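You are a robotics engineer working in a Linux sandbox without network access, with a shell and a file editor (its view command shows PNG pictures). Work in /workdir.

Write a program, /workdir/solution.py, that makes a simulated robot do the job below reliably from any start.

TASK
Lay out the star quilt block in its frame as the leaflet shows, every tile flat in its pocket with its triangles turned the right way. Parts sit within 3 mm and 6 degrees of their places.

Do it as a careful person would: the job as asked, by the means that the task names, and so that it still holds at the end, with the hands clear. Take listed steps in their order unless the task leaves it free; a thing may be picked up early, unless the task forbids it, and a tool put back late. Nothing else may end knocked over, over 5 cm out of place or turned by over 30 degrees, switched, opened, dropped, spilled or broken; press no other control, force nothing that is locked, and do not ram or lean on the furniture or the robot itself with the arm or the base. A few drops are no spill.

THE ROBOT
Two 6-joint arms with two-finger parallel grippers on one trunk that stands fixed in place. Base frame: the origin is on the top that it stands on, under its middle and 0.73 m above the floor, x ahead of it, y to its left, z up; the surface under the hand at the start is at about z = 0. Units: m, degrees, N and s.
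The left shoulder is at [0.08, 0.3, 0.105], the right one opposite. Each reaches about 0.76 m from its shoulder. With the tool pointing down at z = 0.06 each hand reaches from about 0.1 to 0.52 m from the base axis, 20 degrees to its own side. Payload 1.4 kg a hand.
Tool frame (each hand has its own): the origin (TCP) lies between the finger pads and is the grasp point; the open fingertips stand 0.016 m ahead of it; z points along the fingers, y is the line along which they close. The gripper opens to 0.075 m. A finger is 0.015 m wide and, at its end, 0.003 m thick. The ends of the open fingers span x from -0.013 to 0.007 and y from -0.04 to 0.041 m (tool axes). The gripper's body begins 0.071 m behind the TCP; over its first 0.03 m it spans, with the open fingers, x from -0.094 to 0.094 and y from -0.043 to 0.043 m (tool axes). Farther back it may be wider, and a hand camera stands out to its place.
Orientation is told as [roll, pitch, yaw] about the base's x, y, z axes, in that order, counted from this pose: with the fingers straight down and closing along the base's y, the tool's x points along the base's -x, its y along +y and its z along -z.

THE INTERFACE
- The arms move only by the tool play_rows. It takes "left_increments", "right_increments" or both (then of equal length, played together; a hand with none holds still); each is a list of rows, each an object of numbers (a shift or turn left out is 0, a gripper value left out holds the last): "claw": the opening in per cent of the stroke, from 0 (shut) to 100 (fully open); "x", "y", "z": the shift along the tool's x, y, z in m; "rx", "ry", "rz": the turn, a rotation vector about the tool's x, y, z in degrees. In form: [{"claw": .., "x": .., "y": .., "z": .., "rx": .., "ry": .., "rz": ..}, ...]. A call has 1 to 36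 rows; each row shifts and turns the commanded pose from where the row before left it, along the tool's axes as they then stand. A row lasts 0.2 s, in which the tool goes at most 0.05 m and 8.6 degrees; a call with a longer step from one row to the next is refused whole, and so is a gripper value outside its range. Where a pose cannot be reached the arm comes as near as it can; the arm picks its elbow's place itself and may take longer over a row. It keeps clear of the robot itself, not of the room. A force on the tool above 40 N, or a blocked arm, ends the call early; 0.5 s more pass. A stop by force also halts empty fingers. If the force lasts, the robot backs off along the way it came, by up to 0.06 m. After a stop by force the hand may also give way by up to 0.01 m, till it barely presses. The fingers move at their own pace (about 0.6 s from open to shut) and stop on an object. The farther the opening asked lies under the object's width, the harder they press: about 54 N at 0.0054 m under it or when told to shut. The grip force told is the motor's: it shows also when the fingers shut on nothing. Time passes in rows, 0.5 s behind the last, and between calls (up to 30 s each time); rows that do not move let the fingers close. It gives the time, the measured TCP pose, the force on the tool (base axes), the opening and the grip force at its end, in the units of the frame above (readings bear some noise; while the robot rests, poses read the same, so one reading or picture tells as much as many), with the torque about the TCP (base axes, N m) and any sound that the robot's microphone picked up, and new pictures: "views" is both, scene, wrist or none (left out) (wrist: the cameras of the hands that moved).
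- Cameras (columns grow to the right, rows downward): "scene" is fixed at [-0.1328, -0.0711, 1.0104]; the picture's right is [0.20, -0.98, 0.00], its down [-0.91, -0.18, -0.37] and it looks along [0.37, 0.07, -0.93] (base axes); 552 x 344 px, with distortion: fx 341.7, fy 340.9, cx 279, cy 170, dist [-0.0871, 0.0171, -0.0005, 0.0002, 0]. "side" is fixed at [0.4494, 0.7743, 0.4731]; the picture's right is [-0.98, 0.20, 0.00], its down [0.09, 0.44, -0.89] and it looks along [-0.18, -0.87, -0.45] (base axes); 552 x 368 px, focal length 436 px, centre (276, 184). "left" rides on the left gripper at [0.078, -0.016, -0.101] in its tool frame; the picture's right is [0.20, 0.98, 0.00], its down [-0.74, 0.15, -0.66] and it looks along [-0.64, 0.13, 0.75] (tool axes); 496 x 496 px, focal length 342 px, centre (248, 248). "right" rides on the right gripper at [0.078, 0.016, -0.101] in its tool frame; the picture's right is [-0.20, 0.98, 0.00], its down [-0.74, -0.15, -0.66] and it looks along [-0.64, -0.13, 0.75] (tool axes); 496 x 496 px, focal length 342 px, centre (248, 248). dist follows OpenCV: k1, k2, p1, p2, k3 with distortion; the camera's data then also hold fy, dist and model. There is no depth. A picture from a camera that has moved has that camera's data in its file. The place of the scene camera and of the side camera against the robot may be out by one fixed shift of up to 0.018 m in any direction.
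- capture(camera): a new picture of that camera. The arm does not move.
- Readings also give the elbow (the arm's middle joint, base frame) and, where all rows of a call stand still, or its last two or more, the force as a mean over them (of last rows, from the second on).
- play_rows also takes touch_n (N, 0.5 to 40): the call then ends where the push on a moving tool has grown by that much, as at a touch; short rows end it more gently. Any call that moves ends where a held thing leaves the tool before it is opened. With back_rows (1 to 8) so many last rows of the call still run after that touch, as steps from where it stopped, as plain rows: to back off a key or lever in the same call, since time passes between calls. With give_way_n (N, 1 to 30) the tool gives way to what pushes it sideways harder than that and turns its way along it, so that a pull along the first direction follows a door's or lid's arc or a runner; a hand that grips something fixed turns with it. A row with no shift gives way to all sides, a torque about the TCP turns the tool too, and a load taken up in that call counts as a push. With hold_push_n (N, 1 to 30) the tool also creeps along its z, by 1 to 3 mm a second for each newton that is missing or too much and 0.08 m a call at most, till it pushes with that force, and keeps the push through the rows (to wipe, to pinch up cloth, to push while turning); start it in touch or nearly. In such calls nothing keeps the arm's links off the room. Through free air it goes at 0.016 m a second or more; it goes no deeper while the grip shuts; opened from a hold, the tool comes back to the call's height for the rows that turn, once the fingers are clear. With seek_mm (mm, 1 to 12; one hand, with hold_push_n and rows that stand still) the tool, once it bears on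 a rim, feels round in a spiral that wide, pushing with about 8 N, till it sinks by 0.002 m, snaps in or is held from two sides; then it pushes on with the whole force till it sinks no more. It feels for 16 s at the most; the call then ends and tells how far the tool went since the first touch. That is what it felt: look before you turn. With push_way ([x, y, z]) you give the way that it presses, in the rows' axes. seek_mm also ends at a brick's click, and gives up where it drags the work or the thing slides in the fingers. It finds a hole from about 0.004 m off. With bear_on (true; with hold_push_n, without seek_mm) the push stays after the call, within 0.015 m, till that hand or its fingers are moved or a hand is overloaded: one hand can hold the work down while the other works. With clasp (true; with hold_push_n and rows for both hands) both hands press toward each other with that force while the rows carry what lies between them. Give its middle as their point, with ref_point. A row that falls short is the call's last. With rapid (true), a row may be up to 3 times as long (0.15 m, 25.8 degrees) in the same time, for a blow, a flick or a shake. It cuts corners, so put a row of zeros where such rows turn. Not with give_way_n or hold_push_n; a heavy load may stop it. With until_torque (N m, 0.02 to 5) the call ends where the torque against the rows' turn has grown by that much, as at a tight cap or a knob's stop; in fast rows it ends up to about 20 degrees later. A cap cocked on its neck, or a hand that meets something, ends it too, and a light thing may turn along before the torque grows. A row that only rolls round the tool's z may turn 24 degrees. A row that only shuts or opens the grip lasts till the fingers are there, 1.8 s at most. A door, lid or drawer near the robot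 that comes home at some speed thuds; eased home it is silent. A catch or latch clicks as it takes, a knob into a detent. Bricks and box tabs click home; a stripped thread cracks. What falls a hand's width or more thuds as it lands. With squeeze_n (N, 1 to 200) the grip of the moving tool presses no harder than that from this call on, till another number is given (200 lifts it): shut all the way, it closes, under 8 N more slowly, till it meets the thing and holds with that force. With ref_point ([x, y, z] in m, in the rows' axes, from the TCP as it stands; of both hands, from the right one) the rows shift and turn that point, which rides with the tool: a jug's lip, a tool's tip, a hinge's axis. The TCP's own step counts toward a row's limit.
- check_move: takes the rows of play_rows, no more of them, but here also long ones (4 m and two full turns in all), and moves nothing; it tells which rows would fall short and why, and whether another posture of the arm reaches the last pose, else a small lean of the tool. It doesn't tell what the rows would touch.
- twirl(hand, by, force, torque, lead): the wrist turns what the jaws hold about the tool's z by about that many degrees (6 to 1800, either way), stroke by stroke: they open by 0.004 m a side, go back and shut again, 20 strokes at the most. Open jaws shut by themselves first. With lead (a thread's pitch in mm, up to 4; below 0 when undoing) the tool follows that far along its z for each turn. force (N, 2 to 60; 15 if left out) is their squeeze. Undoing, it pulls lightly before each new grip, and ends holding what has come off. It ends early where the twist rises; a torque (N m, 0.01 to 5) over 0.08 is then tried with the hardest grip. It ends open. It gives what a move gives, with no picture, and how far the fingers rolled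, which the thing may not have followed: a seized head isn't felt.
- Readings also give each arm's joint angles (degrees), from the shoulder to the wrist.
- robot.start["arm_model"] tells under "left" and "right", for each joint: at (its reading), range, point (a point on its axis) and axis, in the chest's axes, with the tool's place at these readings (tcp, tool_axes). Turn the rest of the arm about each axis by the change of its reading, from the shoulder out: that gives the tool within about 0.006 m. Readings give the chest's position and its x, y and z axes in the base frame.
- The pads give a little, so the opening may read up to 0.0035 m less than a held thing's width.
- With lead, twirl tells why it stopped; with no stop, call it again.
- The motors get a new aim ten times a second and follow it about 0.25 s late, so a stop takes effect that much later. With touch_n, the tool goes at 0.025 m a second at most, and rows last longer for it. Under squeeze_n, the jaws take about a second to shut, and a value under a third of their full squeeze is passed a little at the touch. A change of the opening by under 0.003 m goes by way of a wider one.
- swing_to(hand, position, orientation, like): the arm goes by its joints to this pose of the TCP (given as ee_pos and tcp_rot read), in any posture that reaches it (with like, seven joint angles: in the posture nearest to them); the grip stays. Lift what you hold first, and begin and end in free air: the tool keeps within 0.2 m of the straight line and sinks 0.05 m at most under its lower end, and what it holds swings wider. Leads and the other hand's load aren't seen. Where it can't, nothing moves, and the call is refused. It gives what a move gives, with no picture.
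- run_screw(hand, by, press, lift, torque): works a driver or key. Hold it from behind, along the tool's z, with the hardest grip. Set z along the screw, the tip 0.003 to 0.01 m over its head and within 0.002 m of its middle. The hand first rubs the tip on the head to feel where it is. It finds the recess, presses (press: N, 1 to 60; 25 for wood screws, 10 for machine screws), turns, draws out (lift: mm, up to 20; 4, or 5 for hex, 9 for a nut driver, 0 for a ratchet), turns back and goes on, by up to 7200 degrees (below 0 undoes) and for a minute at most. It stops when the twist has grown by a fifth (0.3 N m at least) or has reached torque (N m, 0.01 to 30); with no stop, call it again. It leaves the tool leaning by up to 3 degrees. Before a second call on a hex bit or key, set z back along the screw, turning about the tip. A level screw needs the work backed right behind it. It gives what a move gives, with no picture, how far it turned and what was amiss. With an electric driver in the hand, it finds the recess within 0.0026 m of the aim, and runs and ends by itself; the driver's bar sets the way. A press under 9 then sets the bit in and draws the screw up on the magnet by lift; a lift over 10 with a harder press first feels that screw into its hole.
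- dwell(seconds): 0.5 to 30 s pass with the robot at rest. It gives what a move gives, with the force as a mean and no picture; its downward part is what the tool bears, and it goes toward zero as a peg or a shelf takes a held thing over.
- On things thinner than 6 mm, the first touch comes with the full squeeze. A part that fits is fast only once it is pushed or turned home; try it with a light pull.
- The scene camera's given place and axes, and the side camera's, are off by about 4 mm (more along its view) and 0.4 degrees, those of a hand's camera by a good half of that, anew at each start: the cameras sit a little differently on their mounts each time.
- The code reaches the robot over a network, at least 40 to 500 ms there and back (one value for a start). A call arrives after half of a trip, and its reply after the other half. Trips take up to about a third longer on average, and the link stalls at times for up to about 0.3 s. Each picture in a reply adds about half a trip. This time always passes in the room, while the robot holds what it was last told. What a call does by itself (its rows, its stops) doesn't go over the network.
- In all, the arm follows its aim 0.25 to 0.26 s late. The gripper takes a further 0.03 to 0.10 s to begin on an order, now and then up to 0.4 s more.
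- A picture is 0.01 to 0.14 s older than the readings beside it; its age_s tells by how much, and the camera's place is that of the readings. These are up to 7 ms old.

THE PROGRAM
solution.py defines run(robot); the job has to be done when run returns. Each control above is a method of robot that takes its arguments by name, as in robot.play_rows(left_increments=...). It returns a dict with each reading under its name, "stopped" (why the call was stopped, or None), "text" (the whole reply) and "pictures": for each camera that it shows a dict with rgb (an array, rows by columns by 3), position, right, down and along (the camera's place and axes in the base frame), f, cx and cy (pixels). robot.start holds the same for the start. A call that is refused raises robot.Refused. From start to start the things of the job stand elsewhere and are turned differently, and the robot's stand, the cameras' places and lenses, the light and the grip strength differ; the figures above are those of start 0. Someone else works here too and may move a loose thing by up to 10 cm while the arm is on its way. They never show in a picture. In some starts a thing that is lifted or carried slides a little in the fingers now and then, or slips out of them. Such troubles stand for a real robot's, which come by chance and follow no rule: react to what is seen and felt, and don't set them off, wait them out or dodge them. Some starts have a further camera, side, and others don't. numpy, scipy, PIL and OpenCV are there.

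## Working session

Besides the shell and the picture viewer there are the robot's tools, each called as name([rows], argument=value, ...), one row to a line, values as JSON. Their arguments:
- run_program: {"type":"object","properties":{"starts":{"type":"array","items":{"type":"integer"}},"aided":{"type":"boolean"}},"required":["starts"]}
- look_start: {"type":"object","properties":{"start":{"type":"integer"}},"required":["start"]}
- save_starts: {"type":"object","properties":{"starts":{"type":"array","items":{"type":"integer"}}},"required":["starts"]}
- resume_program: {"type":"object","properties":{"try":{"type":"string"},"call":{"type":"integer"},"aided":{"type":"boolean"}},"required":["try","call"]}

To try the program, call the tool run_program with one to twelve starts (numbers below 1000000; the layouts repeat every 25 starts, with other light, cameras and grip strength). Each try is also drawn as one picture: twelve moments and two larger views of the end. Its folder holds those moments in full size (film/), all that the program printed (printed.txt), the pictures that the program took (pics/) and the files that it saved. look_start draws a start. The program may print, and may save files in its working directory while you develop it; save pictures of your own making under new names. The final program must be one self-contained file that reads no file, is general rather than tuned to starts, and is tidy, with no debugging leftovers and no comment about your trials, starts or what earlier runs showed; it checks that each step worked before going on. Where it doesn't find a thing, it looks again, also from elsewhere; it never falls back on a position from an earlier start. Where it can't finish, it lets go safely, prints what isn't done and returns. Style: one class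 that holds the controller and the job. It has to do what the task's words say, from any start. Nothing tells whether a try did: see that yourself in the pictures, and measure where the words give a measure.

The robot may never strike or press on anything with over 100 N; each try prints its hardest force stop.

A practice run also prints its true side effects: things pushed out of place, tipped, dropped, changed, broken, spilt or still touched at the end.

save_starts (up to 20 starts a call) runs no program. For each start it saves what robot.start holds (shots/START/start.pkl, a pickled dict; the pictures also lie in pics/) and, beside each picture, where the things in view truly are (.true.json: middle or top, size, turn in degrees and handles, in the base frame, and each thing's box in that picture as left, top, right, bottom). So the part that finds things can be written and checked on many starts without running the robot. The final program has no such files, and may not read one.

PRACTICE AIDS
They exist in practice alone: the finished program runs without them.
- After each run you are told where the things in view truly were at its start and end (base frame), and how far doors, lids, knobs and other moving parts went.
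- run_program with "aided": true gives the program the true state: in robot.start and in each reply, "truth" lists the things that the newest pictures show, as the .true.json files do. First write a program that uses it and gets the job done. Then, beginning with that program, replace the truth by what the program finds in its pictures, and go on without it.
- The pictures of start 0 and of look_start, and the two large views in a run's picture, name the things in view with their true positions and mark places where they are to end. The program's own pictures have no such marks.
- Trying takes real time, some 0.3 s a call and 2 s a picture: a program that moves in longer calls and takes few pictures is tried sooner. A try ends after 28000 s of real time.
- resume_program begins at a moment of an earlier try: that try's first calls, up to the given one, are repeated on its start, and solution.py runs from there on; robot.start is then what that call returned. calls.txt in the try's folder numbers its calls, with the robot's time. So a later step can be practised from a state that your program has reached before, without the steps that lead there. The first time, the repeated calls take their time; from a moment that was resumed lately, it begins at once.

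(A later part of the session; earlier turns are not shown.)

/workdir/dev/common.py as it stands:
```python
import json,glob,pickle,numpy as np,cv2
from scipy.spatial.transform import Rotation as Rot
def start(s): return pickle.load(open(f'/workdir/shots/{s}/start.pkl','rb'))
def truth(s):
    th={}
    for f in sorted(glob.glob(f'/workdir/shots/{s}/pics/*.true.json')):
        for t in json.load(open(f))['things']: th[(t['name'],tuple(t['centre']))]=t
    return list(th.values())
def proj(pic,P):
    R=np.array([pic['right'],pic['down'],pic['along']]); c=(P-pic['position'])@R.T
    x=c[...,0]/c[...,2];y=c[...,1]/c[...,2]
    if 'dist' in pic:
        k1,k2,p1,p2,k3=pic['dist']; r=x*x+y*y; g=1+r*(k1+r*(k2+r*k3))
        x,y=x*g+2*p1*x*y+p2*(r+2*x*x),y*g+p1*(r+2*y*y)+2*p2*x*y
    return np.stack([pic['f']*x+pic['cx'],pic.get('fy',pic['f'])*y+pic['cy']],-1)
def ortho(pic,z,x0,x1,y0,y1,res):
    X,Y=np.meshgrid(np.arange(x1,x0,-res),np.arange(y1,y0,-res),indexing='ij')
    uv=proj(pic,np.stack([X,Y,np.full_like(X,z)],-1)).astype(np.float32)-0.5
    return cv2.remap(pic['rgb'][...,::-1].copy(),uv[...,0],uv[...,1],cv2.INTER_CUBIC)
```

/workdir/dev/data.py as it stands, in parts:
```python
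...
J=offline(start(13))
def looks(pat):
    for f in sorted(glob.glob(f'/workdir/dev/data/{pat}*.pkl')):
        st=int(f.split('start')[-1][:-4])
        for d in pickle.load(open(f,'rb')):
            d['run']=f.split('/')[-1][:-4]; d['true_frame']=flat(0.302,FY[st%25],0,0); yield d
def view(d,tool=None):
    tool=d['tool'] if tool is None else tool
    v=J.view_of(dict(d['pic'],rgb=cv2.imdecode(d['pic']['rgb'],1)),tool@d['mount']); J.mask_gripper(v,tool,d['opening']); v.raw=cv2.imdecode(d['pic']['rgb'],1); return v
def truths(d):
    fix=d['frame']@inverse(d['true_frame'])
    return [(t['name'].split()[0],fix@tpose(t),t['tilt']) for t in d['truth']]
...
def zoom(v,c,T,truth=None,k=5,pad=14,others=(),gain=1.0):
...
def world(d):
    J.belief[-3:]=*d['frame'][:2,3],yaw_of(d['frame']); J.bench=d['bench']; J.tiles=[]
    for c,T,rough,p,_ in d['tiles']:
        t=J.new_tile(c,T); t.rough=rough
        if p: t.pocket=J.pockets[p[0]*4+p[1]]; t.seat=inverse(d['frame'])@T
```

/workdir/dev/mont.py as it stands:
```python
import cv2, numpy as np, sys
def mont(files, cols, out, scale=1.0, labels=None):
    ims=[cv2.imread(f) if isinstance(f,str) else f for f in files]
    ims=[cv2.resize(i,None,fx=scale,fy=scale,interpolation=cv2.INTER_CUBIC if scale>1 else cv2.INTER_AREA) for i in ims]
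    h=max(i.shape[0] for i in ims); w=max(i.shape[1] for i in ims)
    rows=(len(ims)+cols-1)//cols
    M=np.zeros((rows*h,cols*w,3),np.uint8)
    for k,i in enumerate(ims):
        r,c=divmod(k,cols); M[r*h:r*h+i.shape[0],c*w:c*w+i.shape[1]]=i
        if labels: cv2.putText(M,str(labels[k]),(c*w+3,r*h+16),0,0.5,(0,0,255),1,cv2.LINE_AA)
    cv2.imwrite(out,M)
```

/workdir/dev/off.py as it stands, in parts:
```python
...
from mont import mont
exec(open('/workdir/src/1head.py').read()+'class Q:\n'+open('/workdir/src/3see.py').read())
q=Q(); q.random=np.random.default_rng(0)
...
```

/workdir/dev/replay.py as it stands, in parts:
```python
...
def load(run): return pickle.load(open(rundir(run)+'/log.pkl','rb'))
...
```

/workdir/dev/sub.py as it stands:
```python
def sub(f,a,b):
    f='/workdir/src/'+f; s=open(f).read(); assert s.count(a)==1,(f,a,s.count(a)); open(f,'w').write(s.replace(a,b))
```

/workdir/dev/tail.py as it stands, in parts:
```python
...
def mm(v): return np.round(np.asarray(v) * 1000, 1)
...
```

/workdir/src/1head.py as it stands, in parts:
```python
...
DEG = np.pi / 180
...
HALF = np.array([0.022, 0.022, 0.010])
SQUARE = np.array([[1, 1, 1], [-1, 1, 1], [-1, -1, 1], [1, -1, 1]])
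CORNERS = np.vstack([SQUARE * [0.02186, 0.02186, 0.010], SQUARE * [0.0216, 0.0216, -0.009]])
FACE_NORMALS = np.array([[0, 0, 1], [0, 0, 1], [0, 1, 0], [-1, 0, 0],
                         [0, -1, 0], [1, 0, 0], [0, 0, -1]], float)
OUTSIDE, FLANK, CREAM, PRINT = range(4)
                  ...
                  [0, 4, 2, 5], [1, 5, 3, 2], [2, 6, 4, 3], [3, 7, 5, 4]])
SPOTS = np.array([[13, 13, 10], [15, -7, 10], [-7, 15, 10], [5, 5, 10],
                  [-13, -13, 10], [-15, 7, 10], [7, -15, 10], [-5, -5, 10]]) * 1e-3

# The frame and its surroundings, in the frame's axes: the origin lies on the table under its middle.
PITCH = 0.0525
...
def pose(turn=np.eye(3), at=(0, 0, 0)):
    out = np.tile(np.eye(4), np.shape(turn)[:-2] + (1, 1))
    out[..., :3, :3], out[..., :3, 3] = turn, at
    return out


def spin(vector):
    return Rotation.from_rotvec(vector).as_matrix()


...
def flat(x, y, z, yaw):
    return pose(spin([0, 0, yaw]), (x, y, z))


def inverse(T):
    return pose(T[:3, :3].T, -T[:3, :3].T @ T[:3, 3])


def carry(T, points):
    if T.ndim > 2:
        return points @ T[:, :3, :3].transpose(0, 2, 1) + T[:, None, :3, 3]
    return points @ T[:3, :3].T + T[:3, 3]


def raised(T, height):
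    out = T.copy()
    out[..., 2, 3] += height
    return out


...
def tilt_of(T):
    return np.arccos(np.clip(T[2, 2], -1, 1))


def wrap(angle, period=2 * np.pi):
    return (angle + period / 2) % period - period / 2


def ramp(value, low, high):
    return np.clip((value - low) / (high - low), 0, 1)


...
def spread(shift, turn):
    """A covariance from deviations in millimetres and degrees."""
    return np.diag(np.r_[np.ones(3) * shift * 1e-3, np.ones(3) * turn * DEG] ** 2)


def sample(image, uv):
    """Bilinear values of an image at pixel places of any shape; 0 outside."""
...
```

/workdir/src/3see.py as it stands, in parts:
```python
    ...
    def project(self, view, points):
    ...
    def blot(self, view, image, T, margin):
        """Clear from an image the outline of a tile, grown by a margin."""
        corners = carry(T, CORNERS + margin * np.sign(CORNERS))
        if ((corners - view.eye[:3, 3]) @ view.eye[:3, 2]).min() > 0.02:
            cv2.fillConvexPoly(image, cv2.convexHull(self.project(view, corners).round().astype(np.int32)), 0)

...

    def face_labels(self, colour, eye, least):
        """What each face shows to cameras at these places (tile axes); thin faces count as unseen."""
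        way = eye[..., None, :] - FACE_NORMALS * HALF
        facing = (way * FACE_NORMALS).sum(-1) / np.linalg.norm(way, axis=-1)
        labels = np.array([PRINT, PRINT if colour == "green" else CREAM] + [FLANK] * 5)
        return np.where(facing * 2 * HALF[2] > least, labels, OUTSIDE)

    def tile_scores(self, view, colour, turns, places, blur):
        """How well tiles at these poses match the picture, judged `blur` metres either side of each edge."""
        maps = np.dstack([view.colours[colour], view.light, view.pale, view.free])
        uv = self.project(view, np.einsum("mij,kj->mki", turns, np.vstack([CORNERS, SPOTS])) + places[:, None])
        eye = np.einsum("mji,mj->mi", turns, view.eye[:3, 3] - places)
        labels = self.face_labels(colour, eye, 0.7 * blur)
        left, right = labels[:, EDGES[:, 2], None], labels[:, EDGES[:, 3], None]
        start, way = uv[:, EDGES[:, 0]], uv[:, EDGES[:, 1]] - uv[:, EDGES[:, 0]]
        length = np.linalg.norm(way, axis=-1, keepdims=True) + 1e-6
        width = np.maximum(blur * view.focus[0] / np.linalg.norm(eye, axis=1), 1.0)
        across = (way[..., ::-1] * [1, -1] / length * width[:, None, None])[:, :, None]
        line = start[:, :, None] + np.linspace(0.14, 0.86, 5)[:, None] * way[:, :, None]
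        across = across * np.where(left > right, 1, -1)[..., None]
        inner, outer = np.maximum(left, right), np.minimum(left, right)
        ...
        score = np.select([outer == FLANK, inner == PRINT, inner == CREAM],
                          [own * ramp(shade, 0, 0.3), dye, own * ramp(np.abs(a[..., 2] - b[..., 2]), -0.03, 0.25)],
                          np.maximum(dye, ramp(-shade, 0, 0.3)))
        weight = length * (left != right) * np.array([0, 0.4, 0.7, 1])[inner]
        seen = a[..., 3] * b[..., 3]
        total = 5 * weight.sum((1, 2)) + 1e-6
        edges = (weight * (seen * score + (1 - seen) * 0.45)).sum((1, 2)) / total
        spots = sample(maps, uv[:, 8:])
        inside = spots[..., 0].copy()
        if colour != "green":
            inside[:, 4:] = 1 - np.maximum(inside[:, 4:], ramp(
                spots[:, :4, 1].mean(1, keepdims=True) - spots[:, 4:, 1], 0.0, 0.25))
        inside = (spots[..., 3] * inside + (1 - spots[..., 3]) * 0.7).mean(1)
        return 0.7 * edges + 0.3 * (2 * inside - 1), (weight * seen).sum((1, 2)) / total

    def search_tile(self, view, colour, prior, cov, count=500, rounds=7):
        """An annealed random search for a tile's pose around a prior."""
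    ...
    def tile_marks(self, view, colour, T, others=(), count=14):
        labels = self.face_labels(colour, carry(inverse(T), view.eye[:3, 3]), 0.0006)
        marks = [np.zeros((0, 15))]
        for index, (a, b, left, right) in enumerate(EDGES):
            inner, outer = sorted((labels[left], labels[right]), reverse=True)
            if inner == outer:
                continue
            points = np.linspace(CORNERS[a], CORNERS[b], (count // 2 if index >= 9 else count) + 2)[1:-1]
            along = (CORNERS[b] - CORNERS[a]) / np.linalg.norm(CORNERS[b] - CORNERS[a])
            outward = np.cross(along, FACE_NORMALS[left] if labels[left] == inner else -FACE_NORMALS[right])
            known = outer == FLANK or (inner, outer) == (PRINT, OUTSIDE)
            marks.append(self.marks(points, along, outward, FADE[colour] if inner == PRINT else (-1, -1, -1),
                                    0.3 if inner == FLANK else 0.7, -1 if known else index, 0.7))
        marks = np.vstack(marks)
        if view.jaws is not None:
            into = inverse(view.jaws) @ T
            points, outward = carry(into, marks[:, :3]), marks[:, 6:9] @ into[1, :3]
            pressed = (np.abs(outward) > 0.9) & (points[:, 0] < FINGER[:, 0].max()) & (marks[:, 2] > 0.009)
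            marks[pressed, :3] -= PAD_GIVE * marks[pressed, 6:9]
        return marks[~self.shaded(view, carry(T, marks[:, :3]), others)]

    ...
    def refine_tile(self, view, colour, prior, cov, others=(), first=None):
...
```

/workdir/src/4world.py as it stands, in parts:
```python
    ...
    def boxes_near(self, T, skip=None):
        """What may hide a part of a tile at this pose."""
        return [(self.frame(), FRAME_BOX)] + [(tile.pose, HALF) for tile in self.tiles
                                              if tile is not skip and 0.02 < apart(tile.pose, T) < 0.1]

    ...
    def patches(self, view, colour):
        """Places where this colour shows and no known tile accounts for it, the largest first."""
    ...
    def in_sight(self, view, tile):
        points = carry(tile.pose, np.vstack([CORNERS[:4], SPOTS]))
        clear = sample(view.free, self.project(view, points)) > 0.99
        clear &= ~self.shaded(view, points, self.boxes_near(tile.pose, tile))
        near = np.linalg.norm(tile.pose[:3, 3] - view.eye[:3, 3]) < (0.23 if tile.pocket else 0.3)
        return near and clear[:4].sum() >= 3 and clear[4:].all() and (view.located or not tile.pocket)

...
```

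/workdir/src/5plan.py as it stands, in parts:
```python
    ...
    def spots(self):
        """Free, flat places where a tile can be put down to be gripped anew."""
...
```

```bash
cd /workdir/dev && cat harvest.py data.py lib.py; ls data; df -h /workdir | tail -1
```

```text
"""harvest(run): replays a run and saves, per look, the state needed to redo the perception offline -> dev/data/<run>.pkl"""
from replay import *
import os,copy
FY=pickle.load(open('/workdir/dev/fy.pkl','rb'))
def harvest(run):
    out=[]
    def patch(H,G):
        old=H.look
        def look(s,arm):
            before=dict(grip=None if not arm.held else arm.held.grip.copy(),colour=arm.held and arm.held.colour,tool=s.tool(arm),
                        tiles=[(t.colour,t.pose.copy(),t.rough,t.pocket and (t.pocket.row,t.pocket.column)) for t in s.tiles])
            v=old(s,arm); i=s.robot.r.i; o=s.robot.r.L[i][2]
            out.append(dict(call=i+1,hand=arm.hand,pic=o['pictures'][arm.hand],truth=o.get('truth'),before=before,located=v.located,tool=s.tool(arm),mount=arm.mount.copy(),
                opening=arm.opening,frame=s.frame(),grip=None if not arm.held else arm.held.grip.copy(),sure=arm.held and arm.held.sure,
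                tiles=[(t.colour,t.pose.copy(),t.rough,t.pocket and (t.pocket.row,t.pocket.column),any(t is m for m in v.measured)) for t in s.tiles],
                ff=(s.ff.support,s.ff.share,s.ff.strain),bench=s.bench))
            return v
        H.look=look
    replay(run,patch=patch)
    os.makedirs('/workdir/dev/data',exist_ok=True); name=os.path.basename(rundir(run))
    pickle.dump(out,open(f'/workdir/dev/data/{name}.pkl','wb')); return out
if __name__=='__main__':
    for r in sys.argv[1:]: print(r,len(harvest(r)))
from lib import *
J=offline(start(13))
def looks(pat):
    for f in sorted(glob.glob(f'/workdir/dev/data/{pat}*.pkl')):
        st=int(f.split('start')[-1][:-4])
        for d in pickle.load(open(f,'rb')):
            d['run']=f.split('/')[-1][:-4]; d['true_frame']=flat(0.302,FY[st%25],0,0); yield d
def view(d,tool=None):
    tool=d['tool'] if tool is None else tool
    v=J.view_of(dict(d['pic'],rgb=cv2.imdecode(d['pic']['rgb'],1)),tool@d['mount']); J.mask_gripper(v,tool,d['opening']); v.raw=cv2.imdecode(d['pic']['rgb'],1); return v
def truths(d):
    fix=d['frame']@inverse(d['true_frame'])
    return [(t['name'].split()[0],fix@tpose(t),t['tilt']) for t in d['truth']]
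def nearest(d,colour,T):
    c=[x for x in truths(d) if x[0]==colour]
    return min(c,key=lambda x:np.linalg.norm(x[1][:3,3]-T[:3,3])) if c else None
def zoom(v,c,T,truth=None,k=5,pad=14,others=(),gain=1.0):
    uv=J.project(v,carry(T,CORNERS)); lo=np.clip(uv.min(0)-pad,0,495).astype(int); hi=np.clip(uv.max(0)+pad,0,495).astype(int)
    im=v.raw[lo[1]:hi[1],lo[0]:hi[0],::-1]; im=(255*(im/255.)**(1/gain)).astype(np.uint8); im=cv2.resize(im,None,fx=k,fy=k,interpolation=cv2.INTER_CUBIC)
    P=lambda u:tuple((((u-lo)*k-0.5)*16).round().astype(int))
    if truth is not None:
        for u in J.project(v,carry(truth,CORNERS)): cv2.circle(im,P(u),40,(255,0,255),1,cv2.LINE_AA,4)
    for u in uv: cv2.circle(im,P(u),24,(255,255,0),-1,cv2.LINE_AA,4)
    m=J.tile_marks(v,c,T,others); t,n,w,vis=J.seek_edges(v,T,m,2); u0=J.project(v,carry(T,m[:,:3]))
    for a,b,ww,vv in zip(u0,t,w,vis):
        if vv>0: cv2.circle(im,P(a),14,(255,0,0),-1,cv2.LINE_AA,4)
        if ww>0.1: cv2.circle(im,P(b),18,(0,0,255),-1,cv2.LINE_AA,4)
    return im
def pad_all(ims):
    h=max(i.shape[0] for i in ims); w=max(i.shape[1] for i in ims)
    return [np.pad(i,((0,h-i.shape[0]),(0,w-i.shape[1]),(0,0))) for i in ims]
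def world(d):
    J.belief[-3:]=*d['frame'][:2,3],yaw_of(d['frame']); J.bench=d['bench']; J.tiles=[]
    for c,T,rough,p,_ in d['tiles']:
        t=J.new_tile(c,T); t.rough=rough
        if p: t.pocket=J.pockets[p[0]*4+p[1]]; t.seat=inverse(d['frame'])@T
import sys,glob; sys.path.insert(0,'/workdir/dev')
from common import *
from mont import mont
exec(''.join(open(f).read() for f in sorted(glob.glob('/workdir/src/[1-6]*.py'))))
exec(open('/workdir/dev/tail.py').read())
np.set_printoptions(suppress=True,linewidth=170,precision=2)
FY=pickle.load(open('/workdir/dev/fy.pkl','rb'))
def tpose(t): return flat(*t['centre'],np.radians(t['yaw']+180))
def offline(st): return QuiltBlock(Record(start=st))
009_start13.pkl
010_start0.pkl
010_start1.pkl
010_start15.pkl
010_start3.pkl
/dev/vda        252G  6.1G   76G   8% /
```

```bash
cd /workdir/dev && sed -i 's/replay(run,patch=patch)/replay(run,patch=patch,stop=1200)/' harvest.py && (python harvest.py 015_start10 015_start11 015_start12 015_start14 & python harvest.py 015_start16 015_start18 015_start19 015_start21; wait) 2>&1 | tail -12
```

```text
Not done: the gold tile in row 2, column 4.
015_start12 174
The star block is laid out.
015_start14 265
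Not done: the gold tile in row 2, column 4.
015_start16 180
Not done: the green tile in row 1, column 4.
015_start18 227
Not done: the gold tile in row 3, column 4.
015_start19 174
The star block is laid out.
015_start21 132
```

```bash
cd /workdir/dev && cat > t41.py <<'E'
from data import *
out=[]; seen={}
for d in looks('015'):
    if not d['truth']: continue
    eye=d['tool']@d['mount']; v=None
    seated=[t for t in d['truth'] if abs(t['centre'][2]-0.029)<0.0006 and t['tilt']<2]
    if seated:
        loc=[carry(inverse(d['true_frame']),np.array(t['centre']))[:2] for t in seated]
        if np.abs(wrap(np.array(loc)-PITCH/2,PITCH)).mean()>0.003: continue
    elif d['run'].endswith(('14','18')) and d['call']>110: continue
    for (c,T,tilt),t in zip(truths(d),d['truth']):
        if not(tilt>22 or t['centre'][2]>0.0305): continue
        if d['grip'] is not None and np.linalg.norm((d['tool']@d['grip'])[:3,3]-T[:3,3])<0.02: continue
        dist=np.linalg.norm(T[:3,3]-eye[:3,3])
        if dist>0.26: continue
        v=v or view(d)
        if d['grip'] is not None: J.blot(v,v.free,d['tool']@d['grip'],0.0015)
        P=T[:3,3]+np.array([[0,0,0],[1,1,0],[1,-1,0],[-1,1,0],[-1,-1,0]])*0.018
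        if (sample(v.free,J.project(v,P))>0.99).sum()<5: continue
        key=(d['run'],c,tuple(np.round(np.array(t['centre'])*100).astype(int)),round(tilt/8))
        seen[key]=seen.get(key,0)+1
        if seen[key]<=3: out.append((d,c,T,tilt))
pickle.dump(out,open('awk.pkl','wb')); print(len(out),len(seen),np.histogram([o[3] for o in out],[0,5,22,35,50,70,110,181])[0])
ims=[];lab=[]
for d,c,T,tilt in [o for o in out if o[3]>22][::2][:24]:
    v=view(d); u=J.project(v,T[:3,3]).astype(int); big=np.pad(np.dstack([v.raw[...,::-1],(v.colours[c]*255).astype(np.uint8)]),((90,90),(90,90),(0,0)))[u[1]:u[1]+180,u[0]:u[0]+180]
    ims.append(np.ascontiguousarray(np.hstack([big[...,:3],big[...,[3,3,3]]]))); lab.append('%s %d t%d'%(d['run'][9:],d['call'],tilt))
mont(ims,4,'/workdir/view/a.png',1.0,lab)
E
python t41.py
```

```text
100 38 [36 23 21  3  2 12  3]
```

View /workdir/view/a.png

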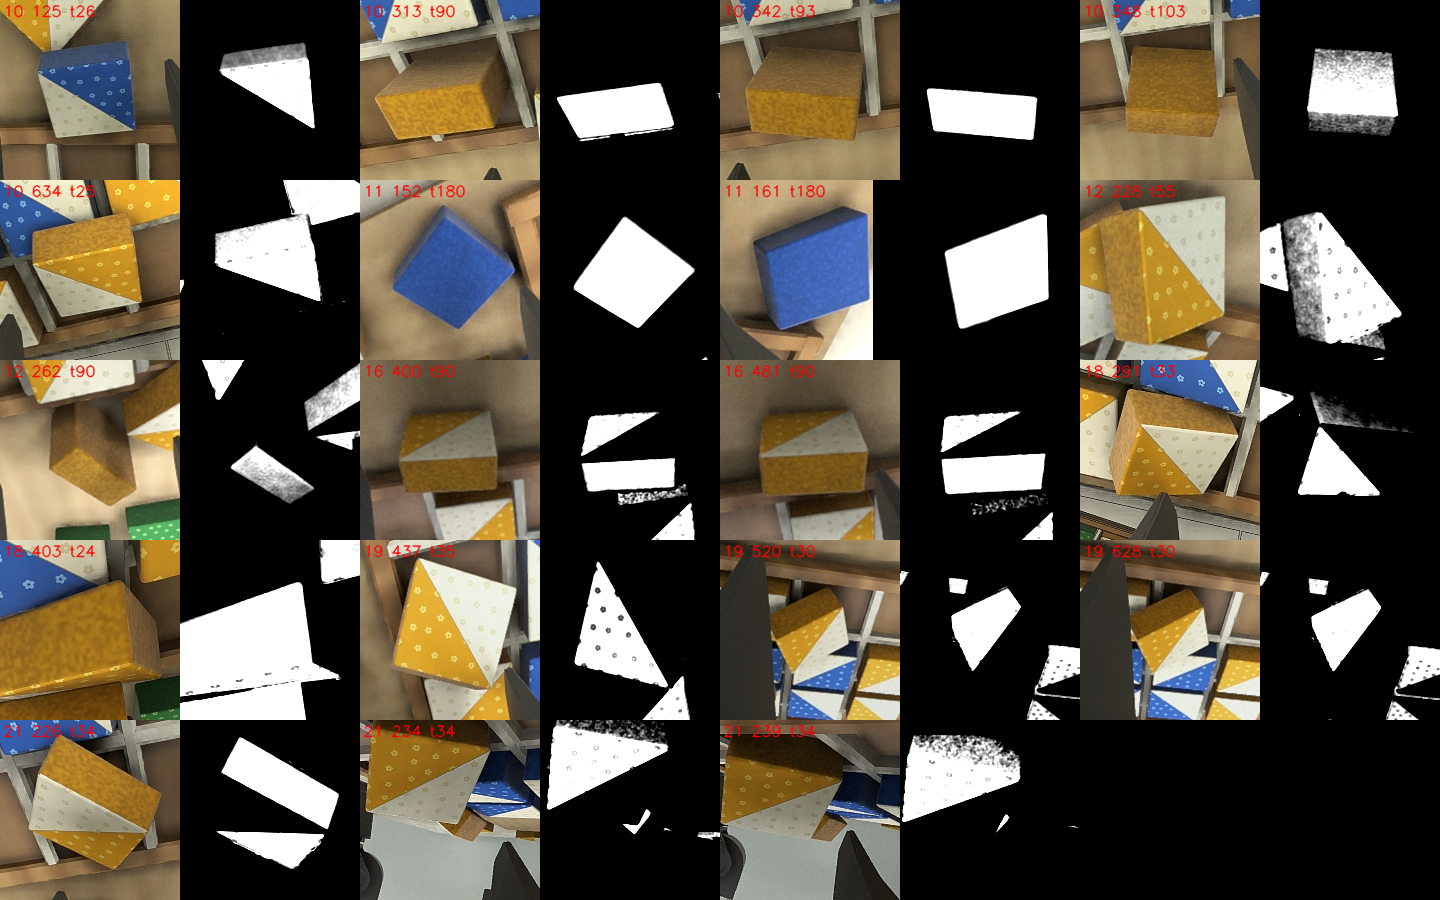

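```bash
cd /workdir/dev && cp -r ../src ../src_v1 && python - <<'E'
from sub import sub
sub('1head.py','''SPOTS = np.array([[13, 13, 10], [15, -7, 10], [-7, 15, 10], [5, 5, 10],
                  [-13, -13, 10], [-15, 7, 10], [7, -15, 10], [-5, -5, 10]]) * 1e-3
''','''# Four spots on each face, at which its colour is tried.
SPOTS = np.array([[[13, 13, 10], [15, -7, 10], [-7, 15, 10], [5, 5, 10]],
                  [[-13, -13, 10], [-15, 7, 10], [7, -15, 10], [-5, -5, 10]],
                  *(SQUARE[:, [0, 2, 1]] * [14, 22, 4] @ Rotation.from_euler("z", angle, degrees=True).as_matrix()
                    for angle in (0, 270, 180, 90)),
                  SQUARE * [13, 13, -10]]).reshape(-1, 3) * 1e-3
''')
sub('3see.py','''    def face_labels(self, colour, eye, least):
        """What each face shows to cameras at these places (tile axes); thin faces count as unseen."""
        way = eye[..., None, :] - FACE_NORMALS * HALF
        facing = (way * FACE_NORMALS).sum(-1) / np.linalg.norm(way, axis=-1)
        labels = np.array([PRINT, PRINT if colour == "green" else CREAM] + [FLANK] * 5)
        return np.where(facing * 2 * HALF[2] > least, labels, OUTSIDE)
''','''    def face_labels(self, colour, eye, up, least):
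        """What each face shows to cameras at these places (tile axes). Thin faces count as unseen,
        and the felt of the flanks and the back shows its colour only where it faces up."""
        way = eye[..., None, :] - FACE_NORMALS * HALF
        facing = (way * FACE_NORMALS).sum(-1) / np.linalg.norm(way, axis=-1)
        labels = np.where(up @ FACE_NORMALS.T > 0.6, PRINT, FLANK)
        labels[..., :2] = PRINT, PRINT if colour == "green" else CREAM
        return np.where(facing * 2 * HALF[2] > least, labels, OUTSIDE)
''')
sub('3see.py','self.face_labels(colour, eye, 0.7 * blur)','self.face_labels(colour, eye, turns[:, 2], 0.7 * blur)')
sub('3see.py','view.eye[:3, 3]), 0.0006)','view.eye[:3, 3]), T[2, :3], 0.0006)')
sub('3see.py','''        inside = spots[..., 0].copy()
        if colour != "green":
            inside[:, 4:] = 1 - np.maximum(inside[:, 4:], ramp(
                spots[:, :4, 1].mean(1, keepdims=True) - spots[:, 4:, 1], 0.0, 0.25))
        inside = (spots[..., 3] * inside + (1 - spots[..., 3]) * 0.7).mean(1)
''','''        inside, tried = spots[..., 0].copy(), np.repeat(labels > FLANK, 4, 1)
        if colour != "green":
            inside[:, 4:8] = 1 - np.maximum(inside[:, 4:8], ramp(
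                spots[:, :4, 1].mean(1, keepdims=True) - spots[:, 4:8, 1], 0.0, 0.25))
        inside = (tried * (spots[..., 3] * inside + (1 - spots[..., 3]) * 0.7)).sum(1) / (tried.sum(1) + 1e-6)
''')
sub('4world.py','np.vstack([CORNERS[:4], SPOTS]))','np.vstack([CORNERS[:4], SPOTS[:8]]))')
E
cat > t42.py <<'E'
from data import *
import time
A=pickle.load(open('awk.pkl','rb'))
def setup(d,c,T):
    v=view(d); world(d)
    if d['grip'] is not None: J.blot(v,v.free,d['tool']@d['grip'],0.0015)
    tr=truths(d)
    J.tiles=[t for t in J.tiles if any(k==t.colour and np.linalg.norm(X[:3,3]-t.pose[:3,3])<0.008 and np.linalg.norm(X[:3,3]-T[:3,3])>0.004 for k,X,_ in tr)]
    u=J.project(v,T[:3,3]); P=sorted(J.patches(v,c),key=lambda p:np.linalg.norm(J.project(v,raised(p,0.008)[:3,3])-u))
    ok=P and np.linalg.norm(J.project(v,raised(P[0],0.008)[:3,3])-u)<0.03*342/np.linalg.norm(T[:3,3]-v.eye[:3,3])
    return v,(P[0] if ok else None)
def tries(v,c,place,count):
    boxes=J.boxes_near(place); out=[]
    sight=raised(place,0.008)[:3,3]-v.eye[:3,3]
    for name,turn,tilt,heights in (('up',np.eye(3),18,(0.024,0.035,0.046)),*(('side',spin([np.pi/2,0,0])@spin([0,0,q*np.pi/2]),12,(0.036,)) for q in range(4)),('back',spin([np.pi,0,0]),15,(0.022,0.04))):
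        for h in heights:
            top=h+(0.02 if name=='side' else 0.01)
            at=raised(place,0.008)[:3,3]+sight*(top-0.027)/sight[2]; at[2]=h
            prior=pose(turn,at); cov=spread([12,12,7],[tilt,tilt,150])
            f=J.search_tile(v,c,prior,cov,count=count,rounds=9)
            fit=J.refine_tile(v,c,f.pose,spread([4,4,6],8),boxes); fit.name=name; out.append(fit)
    return out
if __name__=='__main__':
    R=[]
    for i,(d,c,T,tilt) in enumerate(A):
        if i%2!=int(sys.argv[1]): continue
        v,p=setup(d,c,T)
        if p is None: R.append((i,None)); continue
        t=time.process_time(); F=tries(v,c,p,800); R.append((i,F))
    pickle.dump(R,open(f'awk_fit{sys.argv[1]}.pkl','wb')); print(time.process_time()-t)
E
(python t42.py 0 & python t42.py 1; wait); cat > t43.py <<'E'
from t42 import *
R=dict(pickle.load(open('awk_fit0.pkl','rb'))+pickle.load(open('awk_fit1.pkl','rb')))
n=dict(ok=0,bad=0,none=0,nopatch=0); ims=[];lab=[]
for i,(d,c,T,tilt) in enumerate(A):
    F=R[i]
    if F is None: n['nopatch']+=1; print(i,d['run'][9:],d['call'],c,'t',tilt,'no patch'); continue
    def right(f): return np.linalg.norm(f.pose[:3,3]-T[:3,3])<0.011 and abs(tilt_of(f.pose)/DEG-tilt)<10
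    b=max(F,key=lambda f:f.merit-0.1*(f.name!='up')); r=max([f for f in F if right(f)],key=lambda f:f.merit,default=None)
    k='ok' if right(b) and b.good else 'bad' if b.good else 'none'; n[k]+=1
    if k!='ok':
        print(i,d['run'][9:],d['call'],c,'t',tilt,k,b.name,'sc %.2f sh %.2f seen %.2f'%(b.score,b.share,b.seen),'t%.0f'%(tilt_of(b.pose)/DEG),mm(b.pose[:3,3]-T[:3,3]),'| right:',r and 'sc %.2f sh %.2f'%(r.score,r.share))
        if len(ims)<24: v=view(d); ims.append(cv2.resize(zoom(v,c,b.pose,k=2,pad=25),(240,240))); lab.append('%d %s'%(i,k))
print(n); mont(ims,6,'/workdir/view/a.png',1.0,lab)
E
python t43.py
```

```text
1.0847115380000005
1.0383596169999976
3 10 313 gold t 90 bad up sc 0.84 sh 0.67 seen 1.00 t66 [ -9.3 -11.1  -5.9] | right: None
7 10 339 gold t 0 no patch
8 10 342 gold t 93 bad up sc 0.88 sh 0.62 seen 1.00 t60 [ -4.5 -20.3 -14.5] | right: None
10 10 348 gold t 103 none side sc 0.60 sh 0.45 seen 1.00 t101 [ 1.9  9.4 -3.7] | right: sc 0.60 sh 0.45
11 10 351 gold t 103 bad up sc 0.81 sh 0.80 seen 1.00 t77 [ 2.5 -2.5  3.1] | right: None
42 12 228 gold t 22 none up sc 0.59 sh 0.53 seen 1.00 t19 [ -2.4  -9.1 -10.4] | right: None
47 12 262 gold t 90 none side sc 0.49 sh 0.86 seen 1.00 t90 [-1.9  0.2 -0.6] | right: sc 0.49 sh 0.86
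48 12 262 gold t 22 bad up sc 0.84 sh 0.61 seen 0.98 t4 [ 44.1 -47.2  -1.6] | right: sc 0.65 sh 0.57
73 18 403 gold t 24 none up sc 0.74 sh 0.57 seen 0.81 t49 [-19.6   5.5   1.1] | right: None
80 19 525 gold t 0 no patch
93 21 234 gold t 34 no patch
95 21 239 gold t 34 no patch
{'ok': 88, 'bad': 4, 'none': 4, 'nopatch': 4}
```

View /workdir/view/a.png

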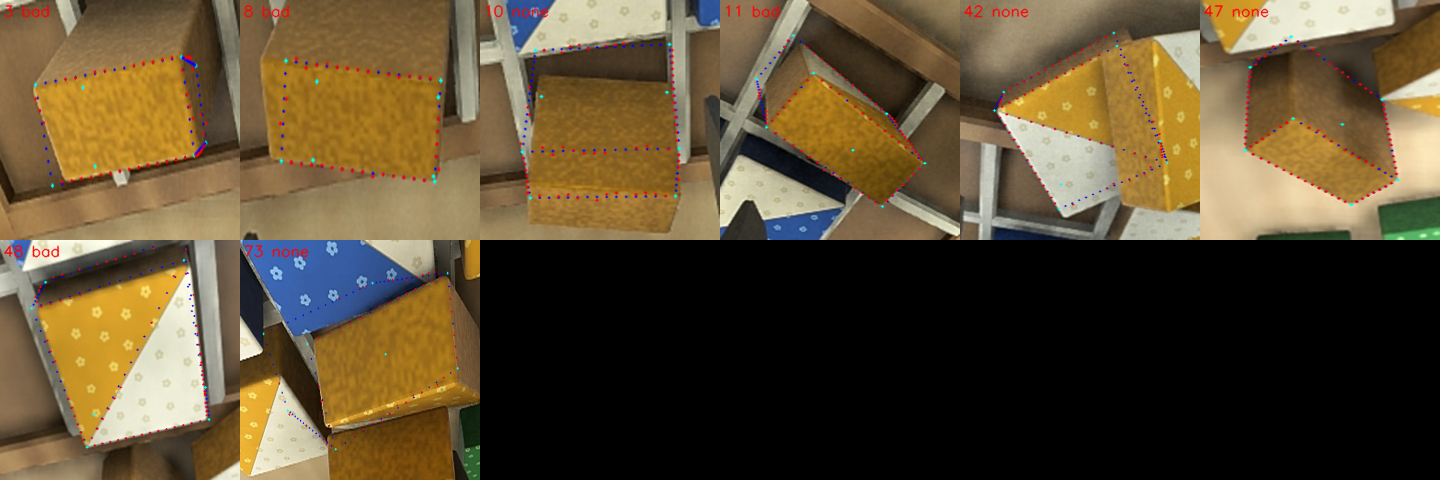

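```bash
cd /workdir/dev
cat > t44.py <<'E'
from data import *
def dots(v,T,face=None):
    eye=carry(inverse(T),v.eye[:3,3]); g=np.linspace(-0.017,0.017,35)
    P=np.stack(np.broadcast_arrays(g[:,None],g[None,:],np.sign(eye[2])*0.01),-1)
    if face is not None: P=np.stack(np.broadcast_arrays(g[:,None],face*0.022,g[None,10:25]),-1)
    uv=J.project(v,carry(T,P.reshape(-1,3))).reshape(P.shape[:2]+(2,)); im=sample(v.light,uv); free=sample(v.free,uv)>0.99
    hp=im-cv2.medianBlur(im,5) if 0 else im-cv2.blur(im,(9,9))
    return np.percentile(hp[free],96) if free.mean()>0.5 else np.nan,abs(eye[2])/np.linalg.norm(eye),np.linalg.norm(eye)
G=[];Fl=[]
for k,d in enumerate(list(looks('010'))+list(looks('015'))):
    if k%2: continue
    ts=[T for c,T,r,p,m in d['tiles'] if c=='green' and m]
    if not ts: continue
    v=view(d)
    if d['grip'] is not None: J.blot(v,v.free,d['tool']@d['grip'],0.0015)
    for T in ts:
        G.append(dots(v,T))
        for q in range(4):
            X=T@flat(0,0,0,q*np.pi/2); e=carry(inverse(X),v.eye[:3,3])
            if (e[1]-0.022)/np.linalg.norm(e)>0.5 and not (abs(T[2,3]-0.029)<0.002): Fl.append((dots(v,X,1)[0],np.linalg.norm(e)))
G=np.array(G);Fl=np.array(Fl)
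for lo,hi in((0,.17),(.17,.21),(.21,.25),(.25,.35)):
    m=(G[:,2]>=lo)&(G[:,2]<hi); f=(Fl[:,1]>=lo)&(Fl[:,1]<hi); print(lo,m.sum(),np.nanpercentile(G[m,0],[0,2,10,50])*100,'flank',f.sum(),np.nanpercentile(Fl[f,0],[50,90,98])*100 if f.any() else '')
R=dict(pickle.load(open('awk_fit0.pkl','rb'))+pickle.load(open('awk_fit1.pkl','rb'))); A=pickle.load(open('awk.pkl','rb'))
for i,(d,c,T,t) in enumerate(A):
    if t>85 and R[i]: b=max(R[i],key=lambda f:f.merit); print(i,c,t,np.array(dots(view(d),b.pose))*100,carry(inverse(b.pose),(d['tool']@d['mount'])[:3,3])[2]>0)
E
python t44.py
```

```text
0 33 [23.32 23.84 25.81 29.46] flank 1 [4.71 4.71 4.71]
0.17 93 [21.87 22.81 24.49 27.68] flank 4 [5.5  6.47 6.79]
0.21 39 [18.21 18.97 19.98 23.29] flank 31 [ 4.89  5.87 25.9 ]
0.25 63 [ 7.18 12.65 15.08 19.7 ] flank 60 [ 5.32  6.52 60.12]
3 gold 90 [ 5.26  0.44 18.7 ] True
5 gold 90 [ 4.63 32.1  16.23] False
8 gold 93 [ 3.55  8.34 18.  ] False
9 gold 103 [ 6.02 34.82 18.3 ] True
10 gold 103 [12.79 68.5  17.78] False
11 gold 103 [ 6.09 15.81 16.19] False
21 blue 180 [ 4.23 89.91 18.25] False
23 blue 180 [ 3.78 84.77 20.14] False
25 blue 180 [ 3.91 84.   19.73] False
43 gold 90 [ 5.05 34.59 17.04] False
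47 gold 90 [ 5.54 45.51 18.68] False
49 gold 90 [10.27 57.08 20.26] False
67 gold 90 [ 4.98 53.97 17.58] True
68 gold 90 [ 3.02  6.89 17.22] False
69 gold 90 [ 4.7  45.25 16.59] True
```

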